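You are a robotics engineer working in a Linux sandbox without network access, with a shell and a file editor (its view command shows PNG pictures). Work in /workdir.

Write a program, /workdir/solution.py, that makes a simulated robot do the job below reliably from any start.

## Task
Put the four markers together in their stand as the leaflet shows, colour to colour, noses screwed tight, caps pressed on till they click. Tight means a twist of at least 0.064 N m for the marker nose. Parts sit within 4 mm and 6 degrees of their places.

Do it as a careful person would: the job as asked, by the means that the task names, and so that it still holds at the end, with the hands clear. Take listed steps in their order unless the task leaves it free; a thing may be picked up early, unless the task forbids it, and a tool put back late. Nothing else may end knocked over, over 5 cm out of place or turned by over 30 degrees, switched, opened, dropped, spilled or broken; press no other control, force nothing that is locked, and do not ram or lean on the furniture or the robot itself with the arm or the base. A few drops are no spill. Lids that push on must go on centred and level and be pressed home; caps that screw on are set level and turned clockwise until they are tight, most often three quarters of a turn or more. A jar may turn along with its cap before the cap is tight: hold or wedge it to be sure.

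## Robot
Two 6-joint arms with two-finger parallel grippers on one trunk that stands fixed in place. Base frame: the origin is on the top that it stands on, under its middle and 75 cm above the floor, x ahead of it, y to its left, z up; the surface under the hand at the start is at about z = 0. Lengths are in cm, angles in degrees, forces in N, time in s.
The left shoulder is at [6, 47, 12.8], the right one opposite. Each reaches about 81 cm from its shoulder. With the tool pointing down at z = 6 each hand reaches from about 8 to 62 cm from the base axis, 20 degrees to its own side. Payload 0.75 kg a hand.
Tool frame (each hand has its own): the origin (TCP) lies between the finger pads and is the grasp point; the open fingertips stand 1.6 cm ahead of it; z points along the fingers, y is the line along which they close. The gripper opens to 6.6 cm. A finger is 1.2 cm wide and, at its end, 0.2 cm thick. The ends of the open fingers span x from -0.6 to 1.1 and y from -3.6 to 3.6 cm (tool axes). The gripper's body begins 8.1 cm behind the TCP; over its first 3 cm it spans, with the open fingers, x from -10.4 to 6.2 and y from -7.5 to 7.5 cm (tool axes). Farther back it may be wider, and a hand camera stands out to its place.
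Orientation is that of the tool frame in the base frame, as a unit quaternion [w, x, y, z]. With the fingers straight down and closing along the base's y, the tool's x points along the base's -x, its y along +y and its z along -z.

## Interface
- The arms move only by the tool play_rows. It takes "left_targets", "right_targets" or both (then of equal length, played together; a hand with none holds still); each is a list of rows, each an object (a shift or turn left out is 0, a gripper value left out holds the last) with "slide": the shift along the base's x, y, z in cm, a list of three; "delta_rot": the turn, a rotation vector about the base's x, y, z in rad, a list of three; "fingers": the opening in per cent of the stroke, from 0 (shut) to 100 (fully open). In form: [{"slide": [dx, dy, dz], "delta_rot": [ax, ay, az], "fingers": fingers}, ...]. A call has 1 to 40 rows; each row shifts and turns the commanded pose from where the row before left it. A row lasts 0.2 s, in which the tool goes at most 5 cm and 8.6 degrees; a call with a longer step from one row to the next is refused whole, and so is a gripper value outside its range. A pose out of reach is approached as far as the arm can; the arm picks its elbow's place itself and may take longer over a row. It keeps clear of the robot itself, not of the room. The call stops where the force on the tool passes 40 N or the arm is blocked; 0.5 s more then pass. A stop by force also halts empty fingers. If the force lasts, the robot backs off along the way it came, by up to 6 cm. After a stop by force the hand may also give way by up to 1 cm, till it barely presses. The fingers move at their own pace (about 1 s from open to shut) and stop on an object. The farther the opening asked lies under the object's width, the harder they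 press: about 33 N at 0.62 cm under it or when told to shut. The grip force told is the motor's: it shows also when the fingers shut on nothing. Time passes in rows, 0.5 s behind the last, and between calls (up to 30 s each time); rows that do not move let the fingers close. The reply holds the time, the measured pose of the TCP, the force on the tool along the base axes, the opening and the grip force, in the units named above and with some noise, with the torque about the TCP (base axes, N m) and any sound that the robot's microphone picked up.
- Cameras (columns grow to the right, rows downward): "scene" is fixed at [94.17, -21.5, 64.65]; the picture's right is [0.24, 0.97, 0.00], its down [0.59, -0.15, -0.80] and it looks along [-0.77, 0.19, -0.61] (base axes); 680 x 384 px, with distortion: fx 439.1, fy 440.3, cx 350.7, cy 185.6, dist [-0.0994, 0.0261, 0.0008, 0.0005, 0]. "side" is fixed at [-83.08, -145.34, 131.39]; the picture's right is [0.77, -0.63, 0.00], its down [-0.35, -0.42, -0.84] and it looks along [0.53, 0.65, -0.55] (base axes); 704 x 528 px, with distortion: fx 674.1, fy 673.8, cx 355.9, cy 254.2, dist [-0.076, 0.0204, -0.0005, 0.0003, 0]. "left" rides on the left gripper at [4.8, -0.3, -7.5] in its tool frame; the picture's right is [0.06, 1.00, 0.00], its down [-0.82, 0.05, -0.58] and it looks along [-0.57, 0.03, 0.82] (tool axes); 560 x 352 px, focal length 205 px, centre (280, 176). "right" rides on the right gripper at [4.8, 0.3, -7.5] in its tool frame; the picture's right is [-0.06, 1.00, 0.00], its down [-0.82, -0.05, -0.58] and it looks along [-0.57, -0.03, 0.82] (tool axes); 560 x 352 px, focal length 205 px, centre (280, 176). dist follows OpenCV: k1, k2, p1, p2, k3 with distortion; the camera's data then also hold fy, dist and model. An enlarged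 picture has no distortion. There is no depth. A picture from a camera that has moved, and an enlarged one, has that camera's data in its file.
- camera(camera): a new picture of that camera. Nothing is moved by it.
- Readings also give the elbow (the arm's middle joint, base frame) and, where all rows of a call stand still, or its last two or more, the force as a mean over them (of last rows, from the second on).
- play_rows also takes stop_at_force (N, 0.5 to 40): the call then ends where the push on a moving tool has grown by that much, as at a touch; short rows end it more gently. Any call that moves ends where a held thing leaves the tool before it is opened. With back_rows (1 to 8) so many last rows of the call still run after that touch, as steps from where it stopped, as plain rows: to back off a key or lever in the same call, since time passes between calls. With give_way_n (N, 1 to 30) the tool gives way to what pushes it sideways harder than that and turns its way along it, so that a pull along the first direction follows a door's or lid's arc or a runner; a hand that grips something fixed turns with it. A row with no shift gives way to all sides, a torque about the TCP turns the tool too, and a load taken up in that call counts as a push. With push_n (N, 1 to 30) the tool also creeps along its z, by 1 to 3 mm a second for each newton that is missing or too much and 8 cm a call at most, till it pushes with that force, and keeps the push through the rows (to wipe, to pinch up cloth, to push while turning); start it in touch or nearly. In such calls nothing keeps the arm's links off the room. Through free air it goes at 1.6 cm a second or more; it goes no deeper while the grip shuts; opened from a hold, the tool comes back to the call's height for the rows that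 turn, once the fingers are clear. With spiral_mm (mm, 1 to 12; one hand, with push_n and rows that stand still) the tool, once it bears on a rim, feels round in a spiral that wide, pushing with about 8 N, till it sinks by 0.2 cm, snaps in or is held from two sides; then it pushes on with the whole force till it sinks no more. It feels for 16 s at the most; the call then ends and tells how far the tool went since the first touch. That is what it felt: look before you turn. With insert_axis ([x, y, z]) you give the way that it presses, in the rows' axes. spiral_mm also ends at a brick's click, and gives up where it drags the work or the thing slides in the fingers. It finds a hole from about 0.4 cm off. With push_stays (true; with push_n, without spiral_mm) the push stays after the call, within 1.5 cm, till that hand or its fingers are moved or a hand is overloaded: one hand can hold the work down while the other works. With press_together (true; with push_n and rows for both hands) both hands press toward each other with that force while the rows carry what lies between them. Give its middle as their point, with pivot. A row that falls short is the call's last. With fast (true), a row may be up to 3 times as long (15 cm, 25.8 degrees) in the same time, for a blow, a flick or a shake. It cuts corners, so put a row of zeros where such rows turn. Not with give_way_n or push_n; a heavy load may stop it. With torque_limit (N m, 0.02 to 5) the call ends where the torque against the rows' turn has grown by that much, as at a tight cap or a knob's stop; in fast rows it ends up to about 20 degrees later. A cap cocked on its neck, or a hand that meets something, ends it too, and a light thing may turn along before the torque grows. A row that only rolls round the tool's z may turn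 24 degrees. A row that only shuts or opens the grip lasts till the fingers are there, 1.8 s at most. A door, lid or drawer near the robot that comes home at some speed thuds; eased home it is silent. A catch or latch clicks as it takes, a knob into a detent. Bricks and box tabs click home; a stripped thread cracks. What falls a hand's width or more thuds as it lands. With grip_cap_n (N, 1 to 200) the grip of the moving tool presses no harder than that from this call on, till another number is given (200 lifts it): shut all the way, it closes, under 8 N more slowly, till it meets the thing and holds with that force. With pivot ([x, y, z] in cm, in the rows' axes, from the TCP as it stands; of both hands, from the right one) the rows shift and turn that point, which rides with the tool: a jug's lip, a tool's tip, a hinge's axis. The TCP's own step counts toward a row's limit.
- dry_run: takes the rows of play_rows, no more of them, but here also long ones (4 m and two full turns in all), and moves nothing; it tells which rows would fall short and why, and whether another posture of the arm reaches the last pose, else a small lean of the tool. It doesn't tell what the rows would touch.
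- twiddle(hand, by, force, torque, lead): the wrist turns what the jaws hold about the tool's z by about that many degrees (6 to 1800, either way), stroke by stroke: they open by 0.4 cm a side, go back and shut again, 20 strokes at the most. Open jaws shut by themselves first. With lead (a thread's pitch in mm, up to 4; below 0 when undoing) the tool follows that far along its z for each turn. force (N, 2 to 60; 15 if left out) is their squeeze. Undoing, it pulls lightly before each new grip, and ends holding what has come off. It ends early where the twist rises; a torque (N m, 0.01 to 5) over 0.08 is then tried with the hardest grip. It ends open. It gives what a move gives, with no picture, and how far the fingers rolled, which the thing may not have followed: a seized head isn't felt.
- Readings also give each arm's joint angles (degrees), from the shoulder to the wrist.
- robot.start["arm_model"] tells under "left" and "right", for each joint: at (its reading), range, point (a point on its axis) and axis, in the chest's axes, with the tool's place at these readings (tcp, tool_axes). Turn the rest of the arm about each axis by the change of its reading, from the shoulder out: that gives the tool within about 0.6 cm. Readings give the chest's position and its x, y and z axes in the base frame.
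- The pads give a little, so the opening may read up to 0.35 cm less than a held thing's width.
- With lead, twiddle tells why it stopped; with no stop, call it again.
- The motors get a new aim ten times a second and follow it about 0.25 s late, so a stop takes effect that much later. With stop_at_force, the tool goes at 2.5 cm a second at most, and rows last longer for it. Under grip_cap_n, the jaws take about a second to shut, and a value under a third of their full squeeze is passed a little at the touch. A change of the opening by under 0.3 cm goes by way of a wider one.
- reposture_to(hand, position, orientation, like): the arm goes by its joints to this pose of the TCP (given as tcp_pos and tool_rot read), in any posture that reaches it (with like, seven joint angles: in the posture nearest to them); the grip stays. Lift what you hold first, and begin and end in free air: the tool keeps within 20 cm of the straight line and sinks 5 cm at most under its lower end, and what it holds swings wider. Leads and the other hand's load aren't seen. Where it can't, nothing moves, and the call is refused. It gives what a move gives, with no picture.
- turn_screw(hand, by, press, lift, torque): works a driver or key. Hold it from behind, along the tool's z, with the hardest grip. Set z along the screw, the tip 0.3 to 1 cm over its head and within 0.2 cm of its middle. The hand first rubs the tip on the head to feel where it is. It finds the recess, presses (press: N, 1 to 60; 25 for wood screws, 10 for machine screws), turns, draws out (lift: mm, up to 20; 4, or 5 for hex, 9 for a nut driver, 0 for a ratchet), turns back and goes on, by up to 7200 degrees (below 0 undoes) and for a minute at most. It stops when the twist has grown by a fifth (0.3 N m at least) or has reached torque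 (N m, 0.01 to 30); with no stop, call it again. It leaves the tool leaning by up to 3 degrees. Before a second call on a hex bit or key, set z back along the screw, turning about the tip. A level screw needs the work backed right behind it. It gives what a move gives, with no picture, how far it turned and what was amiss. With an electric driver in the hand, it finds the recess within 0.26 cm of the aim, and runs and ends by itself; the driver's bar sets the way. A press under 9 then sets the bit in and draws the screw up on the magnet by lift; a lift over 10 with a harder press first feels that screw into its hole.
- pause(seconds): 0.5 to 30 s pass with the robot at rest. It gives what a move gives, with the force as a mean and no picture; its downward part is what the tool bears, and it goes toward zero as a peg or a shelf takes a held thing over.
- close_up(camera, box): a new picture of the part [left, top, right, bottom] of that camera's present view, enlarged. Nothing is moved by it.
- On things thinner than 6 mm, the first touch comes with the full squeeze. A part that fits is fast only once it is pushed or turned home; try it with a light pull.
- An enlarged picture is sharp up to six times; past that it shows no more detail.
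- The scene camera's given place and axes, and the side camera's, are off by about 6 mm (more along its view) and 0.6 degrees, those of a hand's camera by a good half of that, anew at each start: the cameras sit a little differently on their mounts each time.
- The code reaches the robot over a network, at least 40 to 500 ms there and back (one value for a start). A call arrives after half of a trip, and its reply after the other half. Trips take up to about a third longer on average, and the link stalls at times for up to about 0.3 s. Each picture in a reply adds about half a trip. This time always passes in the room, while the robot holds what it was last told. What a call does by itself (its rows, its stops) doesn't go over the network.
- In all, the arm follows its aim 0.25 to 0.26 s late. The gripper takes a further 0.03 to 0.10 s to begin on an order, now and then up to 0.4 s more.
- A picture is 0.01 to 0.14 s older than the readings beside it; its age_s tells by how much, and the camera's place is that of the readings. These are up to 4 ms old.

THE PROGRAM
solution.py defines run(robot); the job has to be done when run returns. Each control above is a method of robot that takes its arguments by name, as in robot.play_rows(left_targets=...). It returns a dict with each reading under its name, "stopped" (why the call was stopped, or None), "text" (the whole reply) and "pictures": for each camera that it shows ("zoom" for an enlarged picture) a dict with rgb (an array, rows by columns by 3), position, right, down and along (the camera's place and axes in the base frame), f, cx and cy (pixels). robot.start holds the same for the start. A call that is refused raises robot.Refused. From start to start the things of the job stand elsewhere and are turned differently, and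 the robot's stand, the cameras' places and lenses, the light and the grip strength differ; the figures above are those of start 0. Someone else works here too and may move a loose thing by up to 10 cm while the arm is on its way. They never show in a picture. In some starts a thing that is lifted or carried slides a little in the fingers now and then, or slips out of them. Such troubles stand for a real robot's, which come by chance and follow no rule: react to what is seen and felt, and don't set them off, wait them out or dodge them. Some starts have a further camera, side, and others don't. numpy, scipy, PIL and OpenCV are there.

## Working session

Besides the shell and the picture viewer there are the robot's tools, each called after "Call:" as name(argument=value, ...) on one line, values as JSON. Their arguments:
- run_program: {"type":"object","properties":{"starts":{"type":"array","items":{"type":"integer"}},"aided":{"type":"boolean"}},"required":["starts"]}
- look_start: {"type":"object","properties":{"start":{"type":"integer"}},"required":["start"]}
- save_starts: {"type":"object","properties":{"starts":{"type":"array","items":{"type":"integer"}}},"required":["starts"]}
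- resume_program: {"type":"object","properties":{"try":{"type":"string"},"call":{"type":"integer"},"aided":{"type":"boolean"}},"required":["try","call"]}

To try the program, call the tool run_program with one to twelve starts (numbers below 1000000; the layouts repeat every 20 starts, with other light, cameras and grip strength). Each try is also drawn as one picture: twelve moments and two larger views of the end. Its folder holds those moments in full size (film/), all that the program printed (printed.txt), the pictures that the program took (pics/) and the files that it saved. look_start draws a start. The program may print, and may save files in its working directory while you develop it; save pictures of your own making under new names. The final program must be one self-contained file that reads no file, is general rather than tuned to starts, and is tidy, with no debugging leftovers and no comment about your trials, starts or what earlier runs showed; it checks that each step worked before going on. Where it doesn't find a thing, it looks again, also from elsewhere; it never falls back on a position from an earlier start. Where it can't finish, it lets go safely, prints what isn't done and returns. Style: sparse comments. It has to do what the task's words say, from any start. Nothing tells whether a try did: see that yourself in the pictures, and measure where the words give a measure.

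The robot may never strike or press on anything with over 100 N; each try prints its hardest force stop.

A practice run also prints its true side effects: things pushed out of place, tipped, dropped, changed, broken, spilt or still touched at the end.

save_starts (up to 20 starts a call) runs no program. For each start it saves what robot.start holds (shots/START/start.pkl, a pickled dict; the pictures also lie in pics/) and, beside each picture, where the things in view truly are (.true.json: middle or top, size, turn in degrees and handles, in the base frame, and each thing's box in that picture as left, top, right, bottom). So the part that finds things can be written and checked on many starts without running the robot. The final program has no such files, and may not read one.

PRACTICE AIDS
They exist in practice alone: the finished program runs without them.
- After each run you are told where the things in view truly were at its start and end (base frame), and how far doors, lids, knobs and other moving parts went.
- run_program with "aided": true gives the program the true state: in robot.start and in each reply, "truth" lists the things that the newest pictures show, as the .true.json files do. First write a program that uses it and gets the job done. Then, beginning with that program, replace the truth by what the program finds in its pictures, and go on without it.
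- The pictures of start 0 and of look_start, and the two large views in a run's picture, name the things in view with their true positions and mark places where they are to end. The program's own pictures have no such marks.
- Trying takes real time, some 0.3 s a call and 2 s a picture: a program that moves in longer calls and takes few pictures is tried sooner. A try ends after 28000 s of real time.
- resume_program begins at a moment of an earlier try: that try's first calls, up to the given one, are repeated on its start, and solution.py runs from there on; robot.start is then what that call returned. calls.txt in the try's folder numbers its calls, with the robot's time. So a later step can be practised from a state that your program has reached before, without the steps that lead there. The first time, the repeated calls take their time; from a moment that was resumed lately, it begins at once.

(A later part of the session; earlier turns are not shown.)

```bash
cd /workdir && cat src/d_view.py src/e_fit.py
```

```text
# ---------------------------------------------------------------- pictures

def tints(img):
    """How surely each pixel shows each of the COLOURS, in a picture divided by the table's colour."""
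    top = np.maximum(np.maximum(img[..., 0], img[..., 1]), img[..., 2])
    low = np.minimum(np.minimum(img[..., 0], img[..., 1]), img[..., 2])
    second = img[..., 0] + img[..., 1] + img[..., 2] - top - low
    lead = ((top - second) / (top + 0.1))[..., None] * (img == top[..., None])
    colours = np.clip((lead - np.float32([0.14, 0.07, 0.13])) / 0.16, 0, 1)
    return np.dstack([colours, np.clip((0.58 - top) / 0.25, 0, 1) * (1 - np.minimum(colours.sum(-1), 1))])


class View:
    """A picture with its camera's pose and lens, and the robot's bodies as they stood in it."""

    def __init__(self, picture, arms, camera):
        self.camera, self.arm = camera, arms.get(camera)
        self.img = cv2.GaussianBlur(picture["rgb"].astype(np.float32), (0, 0), 0.6)
        self.size = np.array(self.img.shape[1::-1])
        self.f = np.array([picture["f"], picture.get("fy", picture["f"])], float)
        self.centre = np.array([picture["cx"], picture["cy"]]) - 0.5
        self.dist = np.array(picture["dist"], float) if picture.get("dist") is not None else None
        self.C, self.R = np.array(picture["position"], float), camera_axes(picture)
        self.others = [(arm, arm.q, arm.width) for arm in arms.values() if arm is not self.arm]
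        arm = self.arm
        if arm:
            self.q, self.width = arm.q.copy(), arm.width
            R, weight = self.R @ arm.eye_axes.T, np.array([1, 1, 1, 60, 60, 60.0])
            for _ in range(2):
                p0, R0 = arm.chain.forward(self.q)
                J = arm.chain.jacobian(self.q) * weight[:, None]
                miss = np.r_[self.C - arm.eye_shift - R @ arm.eye - p0, rotvec(R @ R0.T)] * weight
                self.q += np.linalg.solve(J.T @ J + np.eye(6), J.T @ miss)
        self.update()

    def update(self):
        self.screens = [Balls(arm.balls(q, width)) for arm, q, width in self.others]
        if self.arm:
            self.C, self.R = self.arm.camera_pose(self.q)
            p, R = self.arm.pose(self.q)
            self.grasp = (p - self.C) @ self.R, self.R.T @ R

    @property
    def tool(self):
        return self.C + self.R @ self.grasp[0], self.R @ self.grasp[1]

    def project(self, X):
        Y = (np.asarray(X) - self.C) @ self.R
        u = Y[..., :2] / np.maximum(Y[..., 2:], 1e-3)
        if self.dist is not None:
            k1, k2, p1, p2, k3 = self.dist
            x, y = u[..., 0], u[..., 1]
            r = np.minimum(x * x + y * y, 1.5)
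            g = 1 + r * (k1 + r * (k2 + r * k3))
            u = np.stack([x * g + 2 * p1 * x * y + p2 * (r + 2 * x * x), y * g + p1 * (r + 2 * y * y) + 2 * p2 * x * y], -1)
        return u * self.f + self.centre

    def rays(self, uv):
        u = (np.asarray(uv, float) - self.centre) / self.f
        if self.dist is not None:
            u = cv2.undistortPoints(u.reshape(-1, 1, 2), np.eye(3), self.dist).reshape(u.shape)
        return unit(np.concatenate([u, np.ones_like(u[..., :1])], -1) @ self.R.T)

    def inside(self, uv, margin=2):
        return np.all((uv >= margin) & (uv <= self.size - 1 - margin), -1)

    def sample(self, uv, img=None):
        img = self.img if img is None else img
        flat = np.asarray(uv, np.float32).reshape(-1, 2)
        pad = np.zeros((-len(flat) % 1024 + 1024, 2), np.float32)
        out = cv2.remap(img, np.vstack([flat, pad]).reshape(-1, 1024, 2), None, cv2.INTER_LINEAR, borderMode=cv2.BORDER_REPLICATE)
        return out.reshape((-1,) + img.shape[2:])[:len(flat)].reshape(uv.shape[:-1] + img.shape[2:])

    def behind_fingers(self, P):
        p, R = self.tool
        eye, d = (self.C - p) @ R, unit(P - self.C) @ R
        hit = np.zeros(len(P), bool)
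        for x in (-2.5, -1.5, -0.6, 0.0, 0.5, 1.0, 1.5, 2.1, 2.8):
            t = (x - eye[0]) / np.minimum(d[:, 0], -1e-3)
            inner, back = np.abs(eye[1] + t * d[:, 1]) - self.width / 2, 1.8 - eye[2] - t * d[:, 2]
            hit |= ((back > 0) & (x > -0.1 - 0.48 * back) & (x < 1.05 + 0.3 * back)
                    & (inner > -0.15) & (inner < 0.5 + 0.6 * back))
        return hit

    def sees(self, P, things=(), margin=3):
        """Which points lie in the picture and behind neither the robot nor the things."""
        seen = self.inside(self.project(P), margin)
        if self.arm:
            seen[seen] = ~self.behind_fingers(P[seen])
        for thing in self.screens + list(things):
            seen[seen] = ~thing.blocks(self.C, P[seen])
        return seen

    def cover(self, P):
        """The pixels inside the hull of the points."""
        mask = np.zeros(self.img.shape[:2], np.uint8)
        if np.all((P - self.C) @ self.R[:, 2] > 1):
            cv2.fillConvexPoly(mask, cv2.convexHull(np.round(self.project(P)).astype(np.int32)), 1)
        return mask > 0


# ---------------------------------------------------------------- fitting outlines to pictures

def stiffness(shift, turn, frame=np.eye(3), lever=np.zeros(3)):
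    """Information matrix of a pose from its spreads (cm, degrees) along the axes of frame, at lever from its origin."""
    W = np.zeros((6, 6))
    W[:3, :3] = frame @ np.diag(np.broadcast_to(shift, 3) ** -2.0) @ frame.T
    W[3:, 3:] = frame @ np.diag((np.broadcast_to(turn, 3) * DEG) ** -2.0) @ frame.T
    M = np.eye(6)
    M[:3, 3:] = np.cross(np.eye(3), lever).T
    return M.T @ W @ M


ON_TABLE = stiffness([1, 1, 1e-3], [1e-3, 1e-3, 2])


def find_edges(view, uv, normal, step, reach):
    """Offsets along the normals to the likeliest edges, their strengths and the sign of their step in brightness."""
    s = np.arange(-reach - 1.5, reach + 1.6, 0.5)
    side = normal[:, ::-1] * [1, -1]
    line = uv[:, None] + s[None, :, None] * normal[:, None]
    v = sum(view.sample(line + k * side[:, None]) for k in (-1, 0, 1)) / 3
    d = v[:, 2:] - v[:, :-2]
    grey = d.mean(-1)
    g = np.sqrt(grey ** 2 + 3 * ((d - grey[..., None]) ** 2).mean(-1))
    dark = v.min(-1)
    wrong = step[:, None] * (dark[:, 2:] - dark[:, :-2]) < 0
    s = s[1:-1]
    peak = np.zeros(g.shape, bool)
    peak[:, 1:-1] = (g[:, 1:-1] >= g[:, :-2]) & (g[:, 1:-1] >= g[:, 2:])
    score = np.sqrt(g) * np.exp(-0.5 * (s / (0.8 * reach)) ** 2) * peak * ~wrong
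    i, j = np.arange(len(uv)), np.clip(score.argmax(1), 1, len(s) - 2)
    a, b, c = g[i, j - 1], g[i, j], g[i, j + 1]
    offset = s[j] + np.clip(0.25 * (a - c) / np.minimum(a - 2 * b + c, -1e-6), -0.25, 0.25)
    return offset, np.where(score[i, j] > 0, b, 0), np.sign(grey[i, j])


def refine(views, bodies, reaches, others=()):
    """Fits cameras and bodies, each given as (thing, stiffness or None to hold it), to the edges in the views.

    Returns the share of each body's outline that was matched, its count of points and the information matrix."""
    things = [(b, W, "o") for b, W in bodies] + [(v, W, "C") for v, W in views]
    n = 6 * len(things) + len(views)
    prior = np.eye(n) * 1e12
    for k, (_, W, _) in enumerate(things):
        if W is not None:
            prior[6 * k:6 * k + 6, 6 * k:6 * k + 6] = W
    prior[-len(views):, -len(views):] = np.eye(len(views)) / 0.2 ** 2
    moved = np.zeros(n)
    screens = [b for b, _ in bodies] + list(others)
    for reach in reaches:
        A, y, strength, owner = [np.zeros((0, n))], [np.zeros(0)], [np.zeros(0)], [np.zeros(0, int)]
        for j, (view, _) in enumerate(views):
            for k, (body, _) in enumerate(bodies):
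                outline = body.outline(view.C)
                keep = view.sees(outline[0], [s for s in screens if s is not body])
                if not keep.any():
                    continue
                P, T, N, step = (a[keep] for a in outline)
                uv = view.project(P)
                D = np.stack([view.project(P + 1e-3 * e) - uv for e in np.eye(3)], -1) / 1e-3
                normal = unit(np.einsum("nij,nj->ni", D, T))[:, ::-1] * [1, -1]
                normal *= np.where(np.einsum("ni,nij,nj->n", normal, D, N) < 0, -1, 1)[:, None]
                offset, g, sign = find_edges(view, uv, normal, step, reach)
                G = np.einsum("ni,nij->nj", normal, D)
                J = np.zeros((len(P), n))
                c = 6 * (len(bodies) + j)
                J[:, 6 * k:6 * k + 6] = np.hstack([G, np.cross(P - body.o, G)])
                J[:, c:c + 6] = -np.hstack([G, np.cross(P - view.C, G)])
                J[:, j - len(views)] = sign
                A.append(J)
                y.append(offset - sign * moved[j - len(views)])
                strength.append(g)
                owner.append(np.full(len(P), k))
        A, y, strength, owner = np.vstack(A), np.concatenate(y), np.concatenate(strength), np.concatenate(owner)
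        trust = np.clip(strength / 6 - 0.2, 0, 1) / (0.25 * reach) ** 2
        x = np.zeros(n)
        for scale in (0.6, 0.4, 0.25, 0.2, 0.2):
            w = trust / (1 + ((y - A @ x) / (scale * reach)) ** 2) ** 2
            H = A.T @ (A * w[:, None])
            x = np.linalg.solve(H + prior, A.T @ (w * y) - prior @ moved)
        moved += x
        for k, (thing, W, name) in enumerate(things):
            if W is not None:
                setattr(thing, name, getattr(thing, name) + x[6 * k:6 * k + 3])
                thing.R = rot(x[6 * k + 3:6 * k + 6]) @ thing.R
    good = (np.abs(y - A @ x) < 0.4 * reaches[-1]) & (strength > 2.5)
    counts = [int((owner == k).sum()) for k in range(len(bodies))]
    return [float(good[owner == k].sum() / max(c, 1)) for k, c in enumerate(counts)], counts, H


def table_grid(step, z=0.0, low=(0, -54), high=(72, 50)):
    x, y = np.meshgrid(np.arange(low[0], high[0], step), np.arange(low[1], high[1], step))
    return np.stack([x, y, np.full(x.shape, z)], -1)


def shifted(image, by):
    return cv2.warpAffine(image, np.float32([[1, 0, -by[0]], [0, 1, -by[1]]]), image.shape[::-1])


def find_stand(view, things=()):
    """The stand by its row of four rings, or None."""
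    step = 0.25
    grid = table_grid(step, Stand.TOP, high=(62, 40))
    seen = view.sees(grid.reshape(-1, 3), things).reshape(grid.shape[:2]).astype(np.float32)
    light = np.log(view.sample(view.project(grid), view.img.min(-1)) + 10)
    ring = np.zeros_like(light)
    for d in circle(16) / step:
        rise = np.clip(shifted(light, 2.65 * d) - shifted(light, 1.8 * d), -0.25, 0.25) / 0.25
        ring += rise * shifted(seen, 2.65 * d) * shifted(seen, 1.8 * d) / 16
    best = 0.5, None, None
    for yaw in np.arange(0, np.pi, 1.5 * DEG):
        four = np.array([shifted(ring, (i - 1.5) * Stand.PITCH * level(yaw) / step) for i in range(4)])
        row = 0.7 * four.min(0) + 0.3 * four.mean(0)
        if row.max() > best[0]:
            best = row.max(), grid.reshape(-1, 3)[row.argmax()], yaw
    if best[1] is None:
        return None
    stands = [Stand(best[1] - Stand.ASIDE * level(yaw + np.pi / 2), yaw) for yaw in (best[2], best[2] + np.pi)]
    scale = view.f[0] / norm(view.C - best[1])
    shares = [refine([(view, None)], [(s, stiffness([0.15, 0.15, 1e-3], [1e-3, 1e-3, 1]))],
                     [max(2, 0.3 * scale)] * 3, things)[0][0] for s in stands]
    return stands[int(np.argmax(shares))]


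def sight_stand(view, stand, spread, things=()):
    """Finds the camera's pose against the stand; returns it with its information matrix, or None."""
    view = copy.copy(view)
    grid = np.arange(-spread, spread + 0.1, 1.0)
    turns = np.array(list(itertools.product(grid, grid, grid[::2] / 2))) * DEG
    P = np.array([stand.rings(1.8, 16), stand.rings(2.65, 16)]).reshape(2, -1, 3) - view.C
    uv = view.project(view.C + np.array([P @ rot(turn) for turn in turns]))
    ring, top = np.swapaxes(view.sample(uv, view.img.min(-1)), 0, 1)
    seen = view.inside(uv).all(1) & ((ring > 0.3 * np.percentile(ring, 75)) | (ring < top))
    contrast = (np.clip((top - ring) / (ring + top + 20), -0.2, 0.2) * seen).sum(1)
    view.R = rot(turns[np.argmax(contrast - 3 * np.linalg.norm(turns, axis=1))]) @ view.R
    share, count, H = refine([(view, stiffness(1.5, 4))], [(stand, None)], (6, 5, 4, 3, 2, 2, 2), things)
    if share[0] < 0.6 or share[0] * count[0] < 100:
        return None
    H = H[6:, 6:]
    H = H[:6, :6] - np.outer(H[:6, 6], H[:6, 6]) / (H[6, 6] + 25)
    cover = np.linalg.inv(H + stiffness(3, 8)) + np.diag([0.015] * 3 + [0.04 * DEG] * 3) ** 2
    return view, (view.C - stand.o) @ stand.R, stand.R.T @ view.R, np.linalg.inv(np.linalg.cholesky(cover))


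def calibrate(arms, stand, sightings):
    """Joint offsets, camera mounts and the stand's pose that best explain the sightings of the stand."""
    spread = np.r_[np.array([2, 2, 2, 4, 3, 2]) * DEG, [0.3] * 3, [0.35 * DEG] * 3, np.array([0.01, 0.4, 0.4, 0.4, 0.6, 0.01]) * DEG]
    spread = np.r_[spread, spread, 3, 3, 5 * DEG]
    centre = np.r_[np.zeros(36), stand.o[:2], heading(stand.R[:, 0])]
    x = np.r_[arms["left"].cal, arms["right"].cal, centre[36:]]

    def misses(x, sighting):
        view, C, R, root = sighting
        k = 18 * SIDES.index(view.camera)
        at, axes = view.arm.camera_pose(view.q, x[k:k + 18])
        turn = rot_z(x[38])
        return root @ np.r_[turn @ C + [x[36], x[37], stand.TOP] - at, rotvec(turn @ R @ axes.T)]

    for scale in (1e3, 30, 10, 4, 4):
        H, b = np.diag(spread ** -2.0), (centre - x) / spread ** 2
        for sighting in sightings:
            r = misses(x, sighting)
            J = np.zeros((6, 39))
            k = 18 * SIDES.index(sighting[0].camera)
            for i in list(range(k, k + 18)) + [36, 37, 38]:
                J[:, i] = (misses(x + 1e-5 * np.eye(39)[i], sighting) - r) / 1e-5
            w = 1 / (1 + (norm(r) / scale) ** 2)
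            H, b = H + w * J.T @ J, b - w * J.T @ r
        x = x + np.linalg.solve(H, b)
    arms["left"].cal, arms["right"].cal = x[:18], x[18:36]
    stand.o, stand.R = np.array([x[36], x[37], stand.TOP]), rot_z(x[38])
    return [norm(misses(x, sighting)) for sighting in sightings]
```

```bash
cd /workdir && cat src/f_find.py src/h_room.py
```

```text
# ---------------------------------------------------------------- finding things by their colours

STEP = 0.4


def mosaic(views, tables, z, things):
    """The table from above: the median over the views, relative to the table's own colour."""
    grid = table_grid(STEP, z)
    P = grid.reshape(-1, 3)
    layers = np.full((len(views), len(P), 3), np.inf, np.float32)
    for layer, view in zip(layers, views):
        seen = view.sees(P, things)
        layer[seen] = view.sample(view.project(P[seen])) / tables[view.camera]
    layers.sort(0)
    n, i = np.isfinite(layers[..., 0]).sum(0), np.arange(len(P))
    median = (layers[np.maximum(n - 1, 0) // 2, i] + layers[np.minimum(n // 2, len(views) - 1), i]) / 2
    return grid, np.where(n[:, None] > 0, median, np.float32(1)).reshape(grid.shape)


def find_rectangle(grid, image, size, yaws, open_side=False):
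    """Contrast, middle and yaw of the rectangle that is brightest against its surroundings."""
    n = int((np.hypot(*size) / 2 + 2.5) / STEP)
    cells = np.dstack(np.meshgrid(np.arange(-n, n + 1), np.arange(-n, n + 1))) * STEP
    best = -np.inf, None, None
    for yaw in yaws:
        local = cells @ rot_z(yaw)[:2, :2]
        out = (np.abs(local) - np.array(size) / 2).max(-1)
        inner = np.clip(0.5 - out / STEP, 0, 1)
        frame = (1 - inner) * (out < 1.5) * ((local[..., 0] < size[0] / 2) | (not open_side))
        inner *= out > -3
        response = cv2.filter2D(image, -1, np.float32(inner / inner.sum() - frame / frame.sum()), borderType=cv2.BORDER_REPLICATE)
        if response.max() > best[0]:
            best = response.max(), grid.reshape(-1, 3)[response.argmax()], yaw
    return best


def find_easel(grid, top, views, things):
    pale = np.clip(np.log(top.min(-1) + 0.01), 0, 0.3)
    contrast, at, yaw = find_rectangle(grid, pale, (3, 42), np.arange(-50, 51, 1.5) * DEG, open_side=True)
    easel = Easel(at - 1.5 * level(yaw), yaw)
    share = refine([(v, None) for v in views], [(easel, ON_TABLE)], (10, 7, 5, 3, 3), things)[0][0]
    return easel if contrast > 0.05 and share > 0.3 else None


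def find_boards(grid, top):
    """The rack, which is the darker of the two, and the peg board."""
    wood = np.clip((np.log((top[..., 1] + 0.05) / (top[..., 2] + 0.05)) - 0.05) / 0.1, 0, 1)
    wood *= (top[..., 0] > top[..., 1]) & (top[..., 2] > 0.4)
    found = []
    for _ in range(2):
        contrast, at, yaw = find_rectangle(grid, wood, Board.SIZE, np.arange(-90, 90, 2) * DEG)
        if contrast > 0.3:
            on = Board(at, yaw, False).distance(grid) < 0.3
            found.append((np.median(top[on]), at, yaw))
            wood[on] = 0
    found.sort(key=lambda board: board[0])
    return [Board(at, yaw, rails=k < len(found) - 1 or shade < 0.9) for k, (shade, at, yaw) in enumerate(found)]


def find_backdrop(grid, top):
    """For each of the COLOURS, where the table's surroundings are of that colour themselves."""
    wide = cv2.morphologyEx(np.uint8(tints(top) > 0.15), cv2.MORPH_OPEN, np.ones((13, 13), np.uint8))
    return cv2.dilate(wide, np.ones((9, 9), np.uint8))


class Votes:
    """For each pixel of a view and each of the COLOURS, how much it speaks for or against a part being there."""

    def __init__(self, view, table, things=(), backdrop=None):
        self.view = view
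        tint = cv2.morphologyEx(tints(view.img / np.float32(table)), cv2.MORPH_CLOSE, np.ones((3, 3), np.uint8))
        rays = view.rays(np.dstack(np.meshgrid(*(np.arange(1.5, n + 2, 4) for n in view.size))))
        Q = view.C + rays.reshape(-1, 3) * (view.C[2] / np.maximum(-rays[..., 2:], 0.02)).reshape(-1, 1)
        stands = [thing for thing in things if isinstance(thing, Stand)]
        bare = view.sees(Q, [thing for thing in things if thing not in stands and not isinstance(thing, Part)], margin=-4)
        plain = np.repeat(bare[:, None], 4, 1)
        if backdrop is not None:
            cell = np.round((Q[:, :2] - table_grid(STEP)[0, 0, :2]) / STEP).astype(int)
            on = np.all((cell >= 0) & (cell < backdrop.shape[1::-1]), 1)
            plain[on] &= backdrop[cell[on, 1], cell[on, 0]] == 0
            plain &= on[:, None]
            bare &= on
            for stand in stands:
                bare &= ~stand.blocks(view.C, Q)
        for stand in stands:
            on_top = stand.distance(view.C + (Q - view.C) * (1 - stand.TOP / view.C[2])) < 0.01
            plain[:, 3] &= on_top | ~stand.blocks(view.C, Q, 0.8)

        def full(mask):
            mask = cv2.resize(np.uint8(mask.reshape(*rays.shape[:2], -1)), None, fx=4, fy=4, interpolation=cv2.INTER_NEAREST)
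            return np.atleast_3d(cv2.erode(mask, np.ones((5, 5), np.uint8)))[:view.size[1], :view.size[0]]

        votes = tint * full(plain) - (1 - np.minimum(tint.sum(-1, keepdims=True), 1)) * full(bare)
        self.maps = dict(zip(COLOURS, np.ascontiguousarray(np.int16(100 * votes).transpose(2, 0, 1))))
        for stand in stands:
            for colour, ring in zip(stand.colours, stand.rings(Stand.RING + 0.3, 16)):
                self.explain(ring, colour, "black")
        for part in things:
            if isinstance(part, Part):
                self.explain(part.hull(0.25), part.colour)

    def explain(self, hull, *colours):
        """A known thing's colours speak for no other part, and it may hide any."""
        cover = self.view.cover(hull)
        for colour, votes in self.maps.items():
            votes[cover] = (np.minimum if colour in colours else np.maximum)(votes[cover], 0)

    def at(self, P, colour):
        uv = self.view.project(P)
        return self.view.sample(uv, self.maps[colour]) * self.view.inside(uv, 0) / 100


def tally(votes, poses):
    """For poses of one part: the votes for and against it in each view, in cm2 of its outline."""
    P, A = poses[0].skin(0.5)
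    o, R = np.array([p.o for p in poses]), np.array([p.R.T for p in poses])
    P, A = o[:, None] + P @ R, A @ R
    pro, contra = np.zeros((2, len(votes), len(poses)))
    for k, vote in enumerate(votes):
        value = np.maximum((A @ unit(vote.view.C - P.mean(1))[..., None])[..., 0], 0)
        value[value > 0] *= vote.at(P[value > 0], poses[0].colour)
        pro[k], contra[k] = np.maximum(value, 0).sum(1), np.maximum(-value, 0).sum(1)
    return pro, contra * poses[0].shape["plain"]


def judge(votes, part):
    """Support for the part's pose, counting its best view by half, and the share of the votes that agree."""
    pro, contra = tally(votes, [part])
    return (pro - contra).sum() - 0.5 * (pro - contra).max(initial=0), pro.sum() / max((pro + contra).sum(), 1e-6)


def likeliest(votes, poses):
    pro, contra = tally(votes, poses)
    return int((pro - contra).sum(0).argmax())


def place_part(votes, part, spot, floor, yaws=None):
    """The best of the part's resting poses about the spot: standing, or lying toward about one of the yaws."""
    def pose(x, y, yaw):
        xy = np.array([x, y])
        return part.standing(xy, floor) if yaws is None else part.lying(xy, yaw, floor)

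    def best(options):
        return options[likeliest(votes, [pose(*option) for option in options])]

    votes = [vote for vote in votes if np.abs(vote.at(spot + 2 * circle(6), part.colour)).max() > 0]
    x = np.r_[spot[:2], 0]
    if yaws is not None:
        x = best([np.r_[spot[:2] + t * part.length * level(yaw)[:2], yaw] for yaw in yaws for t in (0, -0.25, 0.25)])
    for step in (0.5, 0.5, 0.25, 0.25, 0.12, 0.06):
        turns = [0] if yaws is None else np.array([0, -2, 2]) * step / part.length
        x = best([x + d for d in itertools.product((0, -step, step), (0, -step, step), turns)])
    return pose(*x)


def peaks(votes, colour, z, count):
    grid = table_grid(STEP, z)
    total = cv2.GaussianBlur(sum(np.maximum(vote.at(grid, colour), -0.5) for vote in votes), (0, 0), 0.8)
    tops = (total >= cv2.dilate(total, np.ones((9, 9), np.uint8))) & (total > 0.6)
    return list(grid[tops][np.argsort(-total[tops])[:count]])


def find_in_rack(votes, rack):
    """The barrels and cartridges that stand in the rack, each kind in a row of its own."""
    shifts = np.array(list(itertools.product(np.arange(-0.9, 1, 0.3), np.arange(-0.6, 0.7, 0.3), [0]))) @ rack.R.T
    orders = np.array(list(itertools.permutations(range(4))))
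    best = -np.inf, []
    for kinds in itertools.permutations(KINDS[:2]):
        scores = np.zeros((2, 4, 4, len(shifts)))
        for row, slot, colour in np.ndindex(2, 4, 4):
            part = Part(kinds[row], COLOURS[colour])
            pro, contra = tally(votes, [part.moved(rack.slots[row, slot] + shift) for shift in shifts])
            scores[row, slot, colour] = (pro - 0.5 * contra).sum(0)
        totals = np.maximum(scores, 0)[:, range(4), orders].sum(2)
        k = totals.max(1).sum(0).argmax()
        parts = [Part(kinds[row], COLOURS[colour], rack.slots[row, slot] + shifts[k])
                 for row in range(2) for slot, colour in enumerate(orders[totals[row, :, k].argmax()])]
        best = max(best, (totals.max(1).sum(0)[k], parts), key=lambda option: option[0])
    found = []
    for part in sorted(best[1], key=lambda part: -judge(votes, part)[1]):
        score, share = judge(votes, part)
        note("  rack", part, "%.1f %.2f" % (score, share))  #D
        if score > 2 and share > 0.5:
            found.append(part)
            for vote in votes:
                vote.explain(part.hull(0.4), part.colour)
    return found


def floors(boards, spot):
    """The heights of what a part near the spot may rest on."""
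    out = min([board.distance(spot * [1, 1, 0]) for board in boards], default=9)
    return [0.0] * int(out > -0.7) + [Board.TOP] * int(out < 0.7)


def find_loose(votes, colour, kinds, boards):
    """Parts of these kinds and this colour, standing or lying about, as far as the votes show them."""
    options, found = [], []
    for kind, spot in itertools.product(kinds, peaks(votes, colour, 1.5, len(kinds) + 2)):
        for floor, yaws in itertools.product(floors(boards, spot), (None, np.arange(0, 360, 20) * DEG)):
            options.append(place_part(votes, Part(kind, colour), spot, floor, yaws))
    for part in (Part(kind, colour) for kind in kinds):
        for spot in peaks(votes, colour, 6, 3) if part.tall else []:
            options += [place_part(votes, part, spot, floor) for floor in floors(boards, spot)]
    while options:
        ranked = [(*judge(votes, part), part) for part in options]
        ranked = [(score * (0.5 if part.tall else 1), part) for score, share, part in ranked if score > 3 and share > 0.62]
        if not ranked:
            break
        part = max(ranked, key=lambda option: option[0])[1]
        found.append(part)
        options = [other for other in options if other.kind != part.kind]
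        for vote in votes:
            vote.explain(part.hull(0.3), colour)
    return found


def match_held(votes, part, p, R):
    """The held part where the votes put it: it may have slid in the fingers or swung about the pinch."""
    pinch, ahead = p + R @ PINCH, np.cross(R[:, 1], part.axis)

    def pose(down, forth, swing):
        turn = rot(R[:, 1] * swing / part.length)
        return part.moved(pinch + turn @ (part.o - pinch + down * part.axis + forth * ahead), turn @ part.axis)

    x = np.zeros(3)
    for step in (0.5, 0.5, 0.5, 0.25, 0.25, 0.12):
        options = x + np.array(list(itertools.product((0, -step, step), (0, -step / 2, step / 2), (0, -step, step))))
        pro, contra = tally(votes, [pose(*option) for option in options])
        x = options[((pro - contra).sum(0) - np.abs(options) @ [0.4, 0.6, 0.4]).argmax()]
    return pose(*x)


def hollowness(view, cap, things):
    """How much darker the cap's foot end is than its side, and how well the view shows that end."""
    disc = cap.o + np.vstack([r * circle(12) for r in (0.25, 0.5, 0.7)]) @ cap.R.T
    toward = unit(view.C - cap.middle)
    around = circle(24) @ cap.R.T
    side = (cap.at(np.array([1.0, 2.0, 3.0]))[:, None] + cap.radius * around[around @ toward > 0.1]).reshape(-1, 3)
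    facing = -toward @ cap.axis
    if facing < 0.3 or len(side) == 0 or view.sees(np.vstack([disc, side]), things).mean() < 0.9:
        return 0.0, 0.0
    end, wall = (np.median(view.sample(view.project(P)).max(-1)) for P in (disc, side))
    return float(np.log((wall + 3) / (end + 3))), float(facing)


def ring_colours(views, tables, stand):
    shown = np.zeros((4, 4))
    for view in views:
        for k, ring in enumerate(stand.rings(1.8, 16)):
            seen = view.sees(ring, FIXTURES)
            shown[k] += tints(view.sample(view.project(ring[seen]))[None] / np.float32(tables[view.camera]))[0].sum(0)
    return [COLOURS[k] for k in max(itertools.permutations(range(4)), key=lambda order: shown[range(4), order].sum())]


# ---------------------------------------------------------------- moving about the room

class Room:
    def __init__(self, robot):
        self.robot = robot
        self.arms = {side: Arm(robot, side) for side in SIDES}
        self.random = np.random.default_rng(0)
        self.stand = None
        self.parts = {}                         # by kind and colour: every part that is not in a hand
        self.easel = Easel([45, 0], 0, 90)
        self.boards = []
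        self.keep_out = []                      # space to stay clear of, beyond the known things

    def partner(self, arm):
        return self.arms[SIDES[arm.side == "left"]]

    def things(self, skip=()):
        every = FIXTURES + self.keep_out + [self.easel, self.stand] + list(self.parts.values())
        every += [thing for board in self.boards for thing in [board] + board.fittings]
        return [thing for thing in every if thing is not None and thing not in skip]

    @staticmethod
    def gaps(arm, path, opening, things, load=None):
        """For each of the joint readings and each ball of the arm: its distance to the table and the things."""
        balls = np.array([arm.balls(q, opening, load) for q in path])
        room = balls[..., 2]
        for thing in things:
            room = np.minimum(room, thing.distance(balls[..., :3]))
        return room - balls[..., 3]

    def clearance(self, *where):
        return self.gaps(*where).min(1)

    def route(self, arm, goal, opening, margin=2.5):
        """Joint readings to pass on the way to the goal, or None."""
        things = self.things() + [self.partner(arm).body()]
        start = arm.q
        ends = self.clearance(arm, [start, goal], opening, things, arm.load)
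        if ends[1] < 0:
            return None
        places = [arm.pose(q)[0] for q in (start, goal)]

        def free(a, b):
            path = np.linspace(a, b, int(np.abs((b - a) * [70, 70, 55, 25, 25, 12]).sum() / 3.5) + 2)
            for some in (path[len(path) // 2:][:1], path[2::5], path):
                at = np.array([arm.chain.forward(q + arm.cal[:6])[0] for q in some]).reshape(-1, 3)
                need = [end + 0.2 * np.linalg.norm(at - place, axis=1) - 0.15 for end, place in zip(ends, places)]
                if len(some) and np.any(self.clearance(arm, some, opening, things, arm.load) < np.minimum(np.min(need, 0), margin)):
                    return False
            return True

        def raised(q, by):
            p, R = arm.pose(q)
            up = arm.solve(p + UP * by, R)
            return up if up is not None and np.abs(up - q).max() < 1 else q - np.array([0, by / arm.reach(p), 0, 0, 0, 0])

        for up, down in sorted(itertools.product((0, 5, 10, 17), repeat=2), key=sum):
            path = [start] + [raised(start, up)] * (up > 0) + [raised(goal, down)] * (down > 0) + [goal]
            if all(free(a, b) for a, b in zip(path, path[1:])):
                return path[1:]

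        # Two trees of free paths grow from the ends until they meet.
        trees = [[[q]] + [[q, up] for up in (raised(q, 5), raised(q, 11)) if free(q, up)] for q in (start, goal)]
        for k in range(150):
            q = start + (goal - start) * np.clip(self.random.uniform(-0.5, 1.5, 6), 0, 1)
            q = q + self.random.normal([0, -8, 0, 0, 0, 0], np.array([12, 12, 15, 12, 15, 5]) * (1 + k / 100)) * DEG
            if arm.solve(*arm.pose(q)) is None or self.clearance(arm, [q], opening, things, arm.load)[0] < margin:
                continue
            ways = [next((way for way in sorted(tree, key=lambda way: len(way) + norm(way[-1] - q))[:3] if free(way[-1], q)), None)
                    for tree in trees]
            if all(ways):
                return ways[0][1:] + [q] + ways[1][::-1]
            for tree, way in zip(trees, ways):
                tree += [way + [q]] if way else []
        return None

    def move(self, arm, goal, opening=None):
        """Takes the arm to the joint readings; False if there is no free way."""
        path = self.route(arm, goal, max(arm.width, opening or 0))
        if path and not arm.follow([q for via in path for q in (via, via)], fingers=opening):
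            raise Trouble("the %s arm was stopped: %s" % (arm.side, arm.stopped))
        return path is not None

    def go(self, arm, goal, opening=None, ask_way=True):
        """The same, but it sends the other arm home if that is in the way."""
        if goal is None:
            raise Trouble("the %s arm cannot reach that pose" % arm.side)
        if not self.move(arm, goal, opening):
            if not ask_way:
                raise Trouble("no free way for the %s arm" % arm.side)
            self.park(self.partner(arm), ask_way=False)
            self.go(arm, goal, opening, ask_way=False)

    def park(self, arm, ask_way=True):
        s = arm.chain.sign
        self.go(arm, arm.solve([25, -46 * s, 27], attitude(20 * DEG * s, 10 * DEG)), None if arm.load else 6.6, ask_way)

    def make_room(self, arm, path):
        """Sends the other arm home if it is near these joint readings."""
        other = self.partner(arm)
        balls = np.vstack([arm.balls(q, arm.width) for q in path])
        if (other.body().distance(balls[:, :3]) - balls[:, 3]).min() < 1:
            self.park(other)

    def look(self, camera, at=None, span=None):
        """A picture; with at, one enlarged to show about span cm around that point."""
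        arm, start = self.arms.get(camera), self.robot.start["pictures"][camera]
        if at is not None:
            C, R = arm.camera_pose(arm.q) if arm else (np.array(start["position"]), camera_axes(start))
            seen = (at - C) @ R
            size = np.array(start["rgb"].shape[1::-1])
            half = size / 2 * np.clip(start["f"] * span / max(seen[2], 1) / size[1], 1 / 6, 1)
            if half[0] < 0.45 * size[0]:
                middle = np.clip(seen[:2] / max(seen[2], 1) * start["f"] + [start["cx"], start["cy"]], half, size - half)
                reply = self.robot.close_up(camera=camera, box=[int(v) for v in np.r_[middle - half, middle + half]])
                return View(reply["pictures"]["zoom"], self.arms, camera)
        return View(self.robot.camera(camera=camera)["pictures"][camera], self.arms, camera)
```

```bash
cd /workdir && cat src/i_plan.py src/j_survey.py
```

```text
# ---------------------------------------------------------------- choosing grips, viewpoints and spare places

LEANS = {0: 0, 15: 0.2, 28: 0.8, 40: 1.6, 52: 2.6, 66: 4.2, -48: 5, 90: 4.2, 110: 4.8, 128: 5.5}     # degrees: cost
HOVER = 1.4                                     # over the mouth, for the last look before going in


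def gripped(part, h, lean, pinch=PINCH):
    """The part in the tool frame, pinched at the height h with the tool leaning from its axis."""
    axis = attitude(0, lean)[2]
    return part.moved(pinch - h * axis, axis)


def grip_height(load):
    return (PINCH - load.o) @ load.axis


def opening_for(part):
    return 2 * part.radius + 1.5


def standoff(load):
    """How far back along its axis the tool is well clear of the part."""
    return 3.8 - load.hull()[:, 2].min()


def tool_pose(load, target, spin):
    """The tool's pose that has its load at the target, turned by spin about the target's axis."""
    y = unit(np.array([0, 1, 0]) - load.axis[1] * load.axis)
    e = level(0) if target.upright else -UP
    e = unit(e - (e @ target.axis) * target.axis)
    R = np.array([e, np.cross(target.axis, e), target.axis]).T @ rot_z(spin) @ np.array([np.cross(y, load.axis), y, load.axis])
    return target.o - R @ load.o, R


def crowding(gaps):
    """Cost of each pose from the gaps around the arm's balls; infinite where they are too small."""
    finger = np.arange(gaps.shape[-1]) < 2 * len(FINGER)
    cost = (np.maximum(1 - gaps / np.where(finger, 1.5, 3.0), 0) ** 2 * np.where(finger, 1.0, 2.0)).sum(-1)
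    return np.where((gaps > np.where(finger, 0.0, 0.6)).all(-1), cost, np.inf)


class Planner(Room):
    def __init__(self, robot):
        super().__init__(robot)
        self.fitted = set()                     # the parts that are in the stand

    def column(self, colour):
        return [self.parts[kind, colour] for kind in KINDS if (kind, colour) in self.fitted]

    def on_axis(self, colour, z):
        """The point at that height on the axis of a marker, or of its socket."""
        column = self.column(colour)
        if not column:
            return np.r_[self.stand.socket(self.stand.colours.index(colour))[:2], z]
        guide = column[2] if len(column) > 2 and z > column[2].o[2] else column[0]
        return guide.at((z - guide.o[2]) / guide.axis[2])

    def seat(self, part):
        return part.moved(self.on_axis(part.colour, Stand.TOP + part.shape["seat"]))

    def mouth(self, part):
        """The part upright, with its foot level with the top of what it goes into or onto."""
        below = KINDS[KINDS.index(part.kind) - 1]
        z = Stand.TOP if part.kind == "barrel" else Stand.TOP + SHAPES[below]["seat"] + SHAPES[below]["profile"][-1][0]
        foot = self.on_axis(part.colour, min(z, self.seat(part).o[2] + 1) if part.kind in KINDS[2:] else z)
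        return part.moved([foot[0], foot[1], z])

    def release(self, load):
        """Where the load is let go: the fingers cannot follow a cartridge into its barrel."""
        if load.kind != "cartridge":
            return self.seat(load)
        return self.mouth(load).raised(1.3 + 0.5 * abs(load.axis[0]) - grip_height(load))

    def first_hover(self, load):
        """A height over the mouth at which the load clears the other markers."""
        return 7.7 if load.kind == "barrel" and self.fitted else 3.0

    def best_spin(self, arm, load, target, rise, skip=()):
        """Cost and spin of the best way to have the load at the target, with room to back off and to lift; or None."""
        back, options = standoff(load), []
        for spin in np.arange(0, 360, 15) * DEG if arm.reach(target.o) < 85 else []:
            p, R = tool_pose(load, target, spin)
            if R[2, 2] > -0.3 or abs(R[2, 1]) > 0.3:
                continue
            path = []
            for away in (UP * rise, 0, -back * R[:, 2]):
                q = arm.solve(p + away, R)
                if q is None or path and np.abs(q - path[-1]).max() > 45 * DEG:
                    break
                path.append(q)
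            else:
                options.append((max(map(arm.strain, path)) + 8 * R[2, 1] ** 2, spin, path))
        if not options:
            return None
        gaps = self.gaps(arm, [q for option in options for q in option[2]], opening_for(load), self.things(skip))
        costs = crowding(gaps).reshape(-1, 3).max(1) + [option[0] for option in options]
        return (costs.min(), options[costs.argmin()][1]) if np.isfinite(costs.min()) else None

    def way_in(self, arm, load, skip=()):
        release = self.release(load)
        return self.best_spin(arm, load, release, self.mouth(load).o[2] + self.first_hover(load) - release.o[2], skip)

    def grips(self, part, skip=()):
        """The ways to take hold of a part, as cost, arm, load and spin, the cheapest first."""
        found = []
        for arm, lean, (k, h) in itertools.product(self.arms.values(), LEANS, enumerate(part.shape["grips"])):
            load = gripped(part, h, lean * DEG)
            way = self.best_spin(arm, load, part, 3.5, [part, *skip])
            if way:
                found.append((way[0] + 0.4 * k + LEANS[lean], arm, load, way[1]))
        return sorted(found, key=lambda grip: grip[0])

    def direct(self, grips, skip=()):
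        """The best of the grips with which the part can go straight into the stand, or None."""
        best = None
        for cost, arm, load, spin in grips:
            if best and cost > best[0]:
                break
            way = self.way_in(arm, load, skip)
            if way and (best is None or cost + way[0] < best[0]):
                best = cost + way[0], arm, load, spin
        return best

    def spare_places(self, part, skip):
        """Poses in which the part could rest on the free table, the roomiest first."""
        spots = table_grid(2.0, 0.5, (12, -38), (48, 34)).reshape(-1, 3)
        room = np.min([thing.distance(spots) for thing in self.things(skip)], 0)
        cost = np.maximum(8 - room, 0) + 0.12 * np.linalg.norm(spots[:, :2] - [24, 0], axis=1)
        chosen = []
        for k in np.argsort(cost):
            if len(chosen) < 10 and room[k] > 3.5 and all(norm(spots[k] - spots[i]) > 7 for i in chosen):
                chosen.append(k)
        yield from (part.standing(spots[k]) for k in chosen)
        for k, yaw in itertools.product(chosen[:5], np.arange(0, 360, 45) * DEG):
            if room[k] > part.length / 2 + 2:
                yield part.lying(spots[k], yaw)

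    def detour(self, part, grips, limit=np.inf):
        """A grip and a spare place from which the part can then go into the stand: cost, grip, place and spin there."""
        best, tried = None, 0
        for rest in self.spare_places(part, [part]):
            ways = [(grip, self.best_spin(grip[1], grip[2], rest, 3.5, [part])) for grip in grips[:8]]
            ways = [(grip[0] + way[0], grip, way[1]) for grip, way in ways if way]
            onward = ways and self.direct(self.grips(rest, [part]), [part])
            if onward:
                cost, grip, spin = min(ways, key=lambda way: way[0])
                cost = max(cost, onward[0])
                if cost < limit:
                    best, limit = (cost, grip, rest, spin), cost
                tried += 1
                if tried == 4:
                    break
        return best

    def vantage(self, eyes, at, shown, bias, busy=(), skip=(), near=22):
        """Sends one of the hands to a side view of the points shown and returns it; bias gives the cost of each heading."""
        options, clear = [], []
        for eye, yaw, far, rise, off in itertools.product(eyes, np.arange(0, 360, 15) * DEG, (1, 1.4, 1.9),
                                                          (22 * DEG, 38 * DEG), (14 * DEG, 32 * DEG)):
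            R = attitude(yaw, np.pi / 2 - rise - off)
            C = at - near * far * (level(yaw) * np.cos(rise) - UP * np.sin(rise))
            q = eye.solve(C - R @ eye.eye, R) if bias(yaw) < 9 else None
            if q is not None:
                options.append((bias(yaw) + 2 * far + rise + off + 0.5 * eye.strain(q) + 0.3 * np.abs(q - eye.q).max(), eye, q, C))
        for cost, eye, q, C in sorted(options, key=lambda option: option[0]):
            if len(clear) > 5 and cost > clear[5][0]:
                break
            other = self.partner(eye)
            poses = list(busy) or [other.q]
            if self.clearance(eye, [q], 6.6, self.things() + [other.body(pose) for pose in poses])[0] > 2:
                screens = [Balls(other.balls(pose, other.width)[2 * len(FINGER):]) for pose in poses] + self.things(skip)
                clear.append((cost + 12 * np.any([thing.blocks(C, shown) for thing in screens], 0).mean(), eye, q))
                clear.sort(key=lambda option: option[0])
        for _, eye, q in clear[:6]:
            if self.move(eye, q, 6.6):
                return eye
        return None

    def strokes(self, nose):
        """The best arm and grip for screwing the nose, with the spins from which and to which a stroke turns."""
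        best = np.inf, None
        for arm, lean in itertools.product(self.arms.values(), np.array([0, 12, 24, 36]) * DEG):
            load = gripped(nose, nose.shape["grips"][0], lean, PINCH - [0.15, 0, 0])
            most = 150 if lean == 0 else 80
            spins = arm.radial(nose.o) + np.arange(most, -most - 1, -10) * DEG
            path = [arm.solve(*tool_pose(load, nose.raised(0.8), spin)) for spin in spins]
            costs = np.full(len(path), np.inf)
            for k, q in enumerate(path):
                if q is not None and (k == 0 or path[k - 1] is None or np.abs(q - path[k - 1]).max() < 25 * DEG):
                    low = arm.solve(*tool_pose(load, self.seat(nose), spins[k]))
                    gaps = self.gaps(arm, [q if low is None else low], opening_for(nose), self.things(self.column(nose.colour)))
                    costs[k] = crowding(gaps)[0] + arm.strain(q * [1, 1, 1, 1, 1, 0])
            for a, b in itertools.combinations(range(len(path)), 2):
                cost = costs[a:b + 1].max() + 36 / (b - a) + lean / (15 * DEG)
                p, R = tool_pose(load, nose.raised(0.8), (spins[a] + spins[b]) / 2) if cost < best[0] else (None, None)
                if p is not None and b - a > 3 and arm.solve(p - standoff(load) * R[:, 2], R) is not None:
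                    best = cost, (arm, load, spins[a], spins[b])
        if best[1] is None:
            raise Trouble("no hand can turn the %s" % nose)
        return best[1]


# ---------------------------------------------------------------- surveying the table

# Tool poses from which the right hand overlooks the table (x, y, z, heading, lean); the left one mirrors them.
OVERVIEW = np.array([(25, -44, 27, 5, 10), (30, -40, 25, 75, 15), (40, -24, 26, 10, 15), (28, -27, 26, -5, 10),
                     (17, -22, 27, 10, 10), (22, -24, 26, 145, 0)])
UNKNOWN = Box([30, 0, 0], np.eye(3), [20, 45, 12])


class Surveyor(Planner):
    def __init__(self, robot):
        super().__init__(robot)
        self.tables = {}                        # the table's colour in each camera
        self.backdrop = None

    def tour(self, arm, poses):
        """Pictures from those of the poses that the hand can get to."""
        views = []
        for x, y, z, yaw, lean in poses:
            try:
                self.go(arm, arm.solve([x, y, z], attitude(yaw * DEG, lean * DEG)), 6.6)
            except Trouble:
                continue
            views.append(self.look(arm.side))
        self.park(arm)
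        return views

    def overview(self, arm, jitter=0.0):
        poses = OVERVIEW + jitter * self.random.uniform(-1, 1, OVERVIEW.shape) * [8, 10, 0, 60, 10]
        return list(poses * [1, arm.chain.sign, 1, arm.chain.sign, 1])

    def around_stand(self, arm):
        out = arm.radial(self.stand.o)
        for turn, short, z in ((60, 7, 19), (0, 10, 17), (-60, 7, 19)):
            yaw = out + turn * arm.chain.sign * DEG
            p = self.stand.o + level(out) * min(-short, 46 - arm.reach(self.stand.o)) - 2 * level(yaw)
            yield p[0], p[1], z, yaw / DEG, 0

    def glances(self):
        """Pictures in which to look for the stand, the handiest first."""
        yield self.look("scene", np.array([33.0, -4, 0]), 85)
        yield self.look("scene", np.array([25.0, 2, 0]), 45)
        if "side" in self.robot.start["pictures"]:
            yield self.look("side", np.array([25.0, 2, 0]), 55)
        for arm in self.arms.values():
            yield from self.tour(arm, self.overview(arm))

    def first_survey(self):
        """Finds the stand, calibrates both arms on it, and finds everything else."""
        self.keep_out = [UNKNOWN]
        for arm in self.arms.values():
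            self.park(arm)
        for glance in self.glances():
            self.stand = find_stand(glance, FIXTURES)
            if self.stand is None:
                continue
            views = [view for arm in self.arms.values() for view in self.tour(arm, self.overview(arm) + list(self.around_stand(arm)))]
            for spread in (8, 1):
                sightings = [sighting for sighting in (sight_stand(view, self.stand, spread) for view in views) if sighting]
                misses = calibrate(self.arms, self.stand, sightings)
                for view in views:
                    view.update()
            note("calibration", np.round(misses, 1), self.stand.o)  #D
            good = [sighting[0].camera for sighting, miss in zip(sightings, misses) if miss < 6]
            if min(good.count(side) for side in SIDES) >= 3:
                return self.survey(views)
            for arm in self.arms.values():
                arm.cal = np.zeros(18)
        raise Trouble("the stand was not found")

    def survey(self, views=()):
        """Finds the stand, the furniture and all loose parts anew; looks from elsewhere while something is missing."""
        views = list(views)
        self.keep_out = [UNKNOWN]
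        for jitter in (0, 1, 1):
            if jitter or not views:
                views = views[-10:]
                for arm in self.arms.values():
                    views += [] if arm.load else self.tour(arm, self.overview(arm, jitter))
            scene = self.look("scene", np.array([33.0, -4, 0]), 85)
            if views and self.locate_stand(views, scene) and self.take_stock([scene] + views):
                break
        self.keep_out = []

    def carry_along(self, old):
        for key in self.fitted:
            self.parts[key] = self.parts[key].into(old.o, old.R).out_of(self.stand.o, self.stand.R)

    def locate_stand(self, views, scene):
        old = self.stand
        guesses = itertools.chain([copy.copy(old)], (find_stand(view, FIXTURES) for view in [scene] + views))
        for guess in filter(None, guesses):
            if guess.R[:, 0] @ old.R[:, 0] < 0:
                guess = Stand(guess.o + 2 * Stand.ASIDE * guess.R[:, 1], heading(-guess.R[:, 0]))
            self.stand, guess.colours = guess, old.colours
            self.carry_along(old)
            old = copy.copy(guess)
            share = refine([(view, None) for view in views], [(guess, ON_TABLE)], (10, 7, 5, 3, 3), self.screens())[0][0]
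            self.carry_along(old)
            old = guess
            note("stand", guess.o, heading(guess.R[:, 0]) / DEG, share)  #D
            if share > 0.55:
                refine([(scene, stiffness(0.8, 0.8))], [(guess, None)], (6, 4, 3, 2, 2), self.screens())
                return True
        return False

    def screens(self):
        return FIXTURES + [self.parts[key] for key in self.fitted]

    def votes(self, view, skip=()):
        things = [self.easel, self.stand] + FIXTURES + list(self.parts.values())
        return Votes(view, self.tables[view.camera], [thing for thing in things if thing not in skip], self.backdrop)

    def near_votes(self, view):
        """Votes for a part over the stand, in front of whatever else there is."""
        return Votes(view, self.tables[view.camera], [self.stand] + list(self.parts.values()))

    def take_stock(self, views):
        """Finds furniture and loose parts in the views; False if a part is missing."""
        screens = self.screens() + [self.stand]
        if not self.tables:
            spots = table_grid(2, 0, (10, -38), (44, 14)).reshape(-1, 3)
            for camera in ("scene",) + SIDES:
                shown = [view.sample(view.project(spots[view.sees(spots, screens)])) for view in views if view.camera == camera]
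                self.tables[camera] = np.median(np.vstack(shown), 0)
            self.stand.colours = ring_colours(views, self.tables, self.stand)
        grid, top = mosaic(views, self.tables, Board.TOP, screens)
        self.easel = find_easel(grid, top, views, screens) or self.easel
        boards = find_boards(grid, top)
        self.boards = boards if len(boards) >= len(self.boards) else self.boards
        self.backdrop = find_backdrop(grid, top)
        self.parts = {key: self.parts[key] for key in self.fitted}
        votes = [self.votes(view) for view in views]
        held = [arm.load.key for arm in self.arms.values() if arm.load]

        def missing():
            return [key for key in itertools.product(KINDS, COLOURS) if key not in self.parts and key not in held]

        for rack in (board for board in self.boards if board.rails and any(key[0] in KINDS[:2] for key in missing())):
            self.parts.update({part.key: part for part in find_in_rack(votes, rack) if part.key in missing()})
        for colour in COLOURS:
            kinds = [kind for kind, other in missing() if other == colour]
            for part in find_loose(votes, colour, kinds, self.boards) if kinds else []:
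                self.parts[part.key] = part
        note("stock", self.easel.o, [b.middle for b in self.boards], missing(), [(str(p), p.middle.round(1).tolist()) for p in self.parts.values() if not p.upright])  #D
        return not missing()
```

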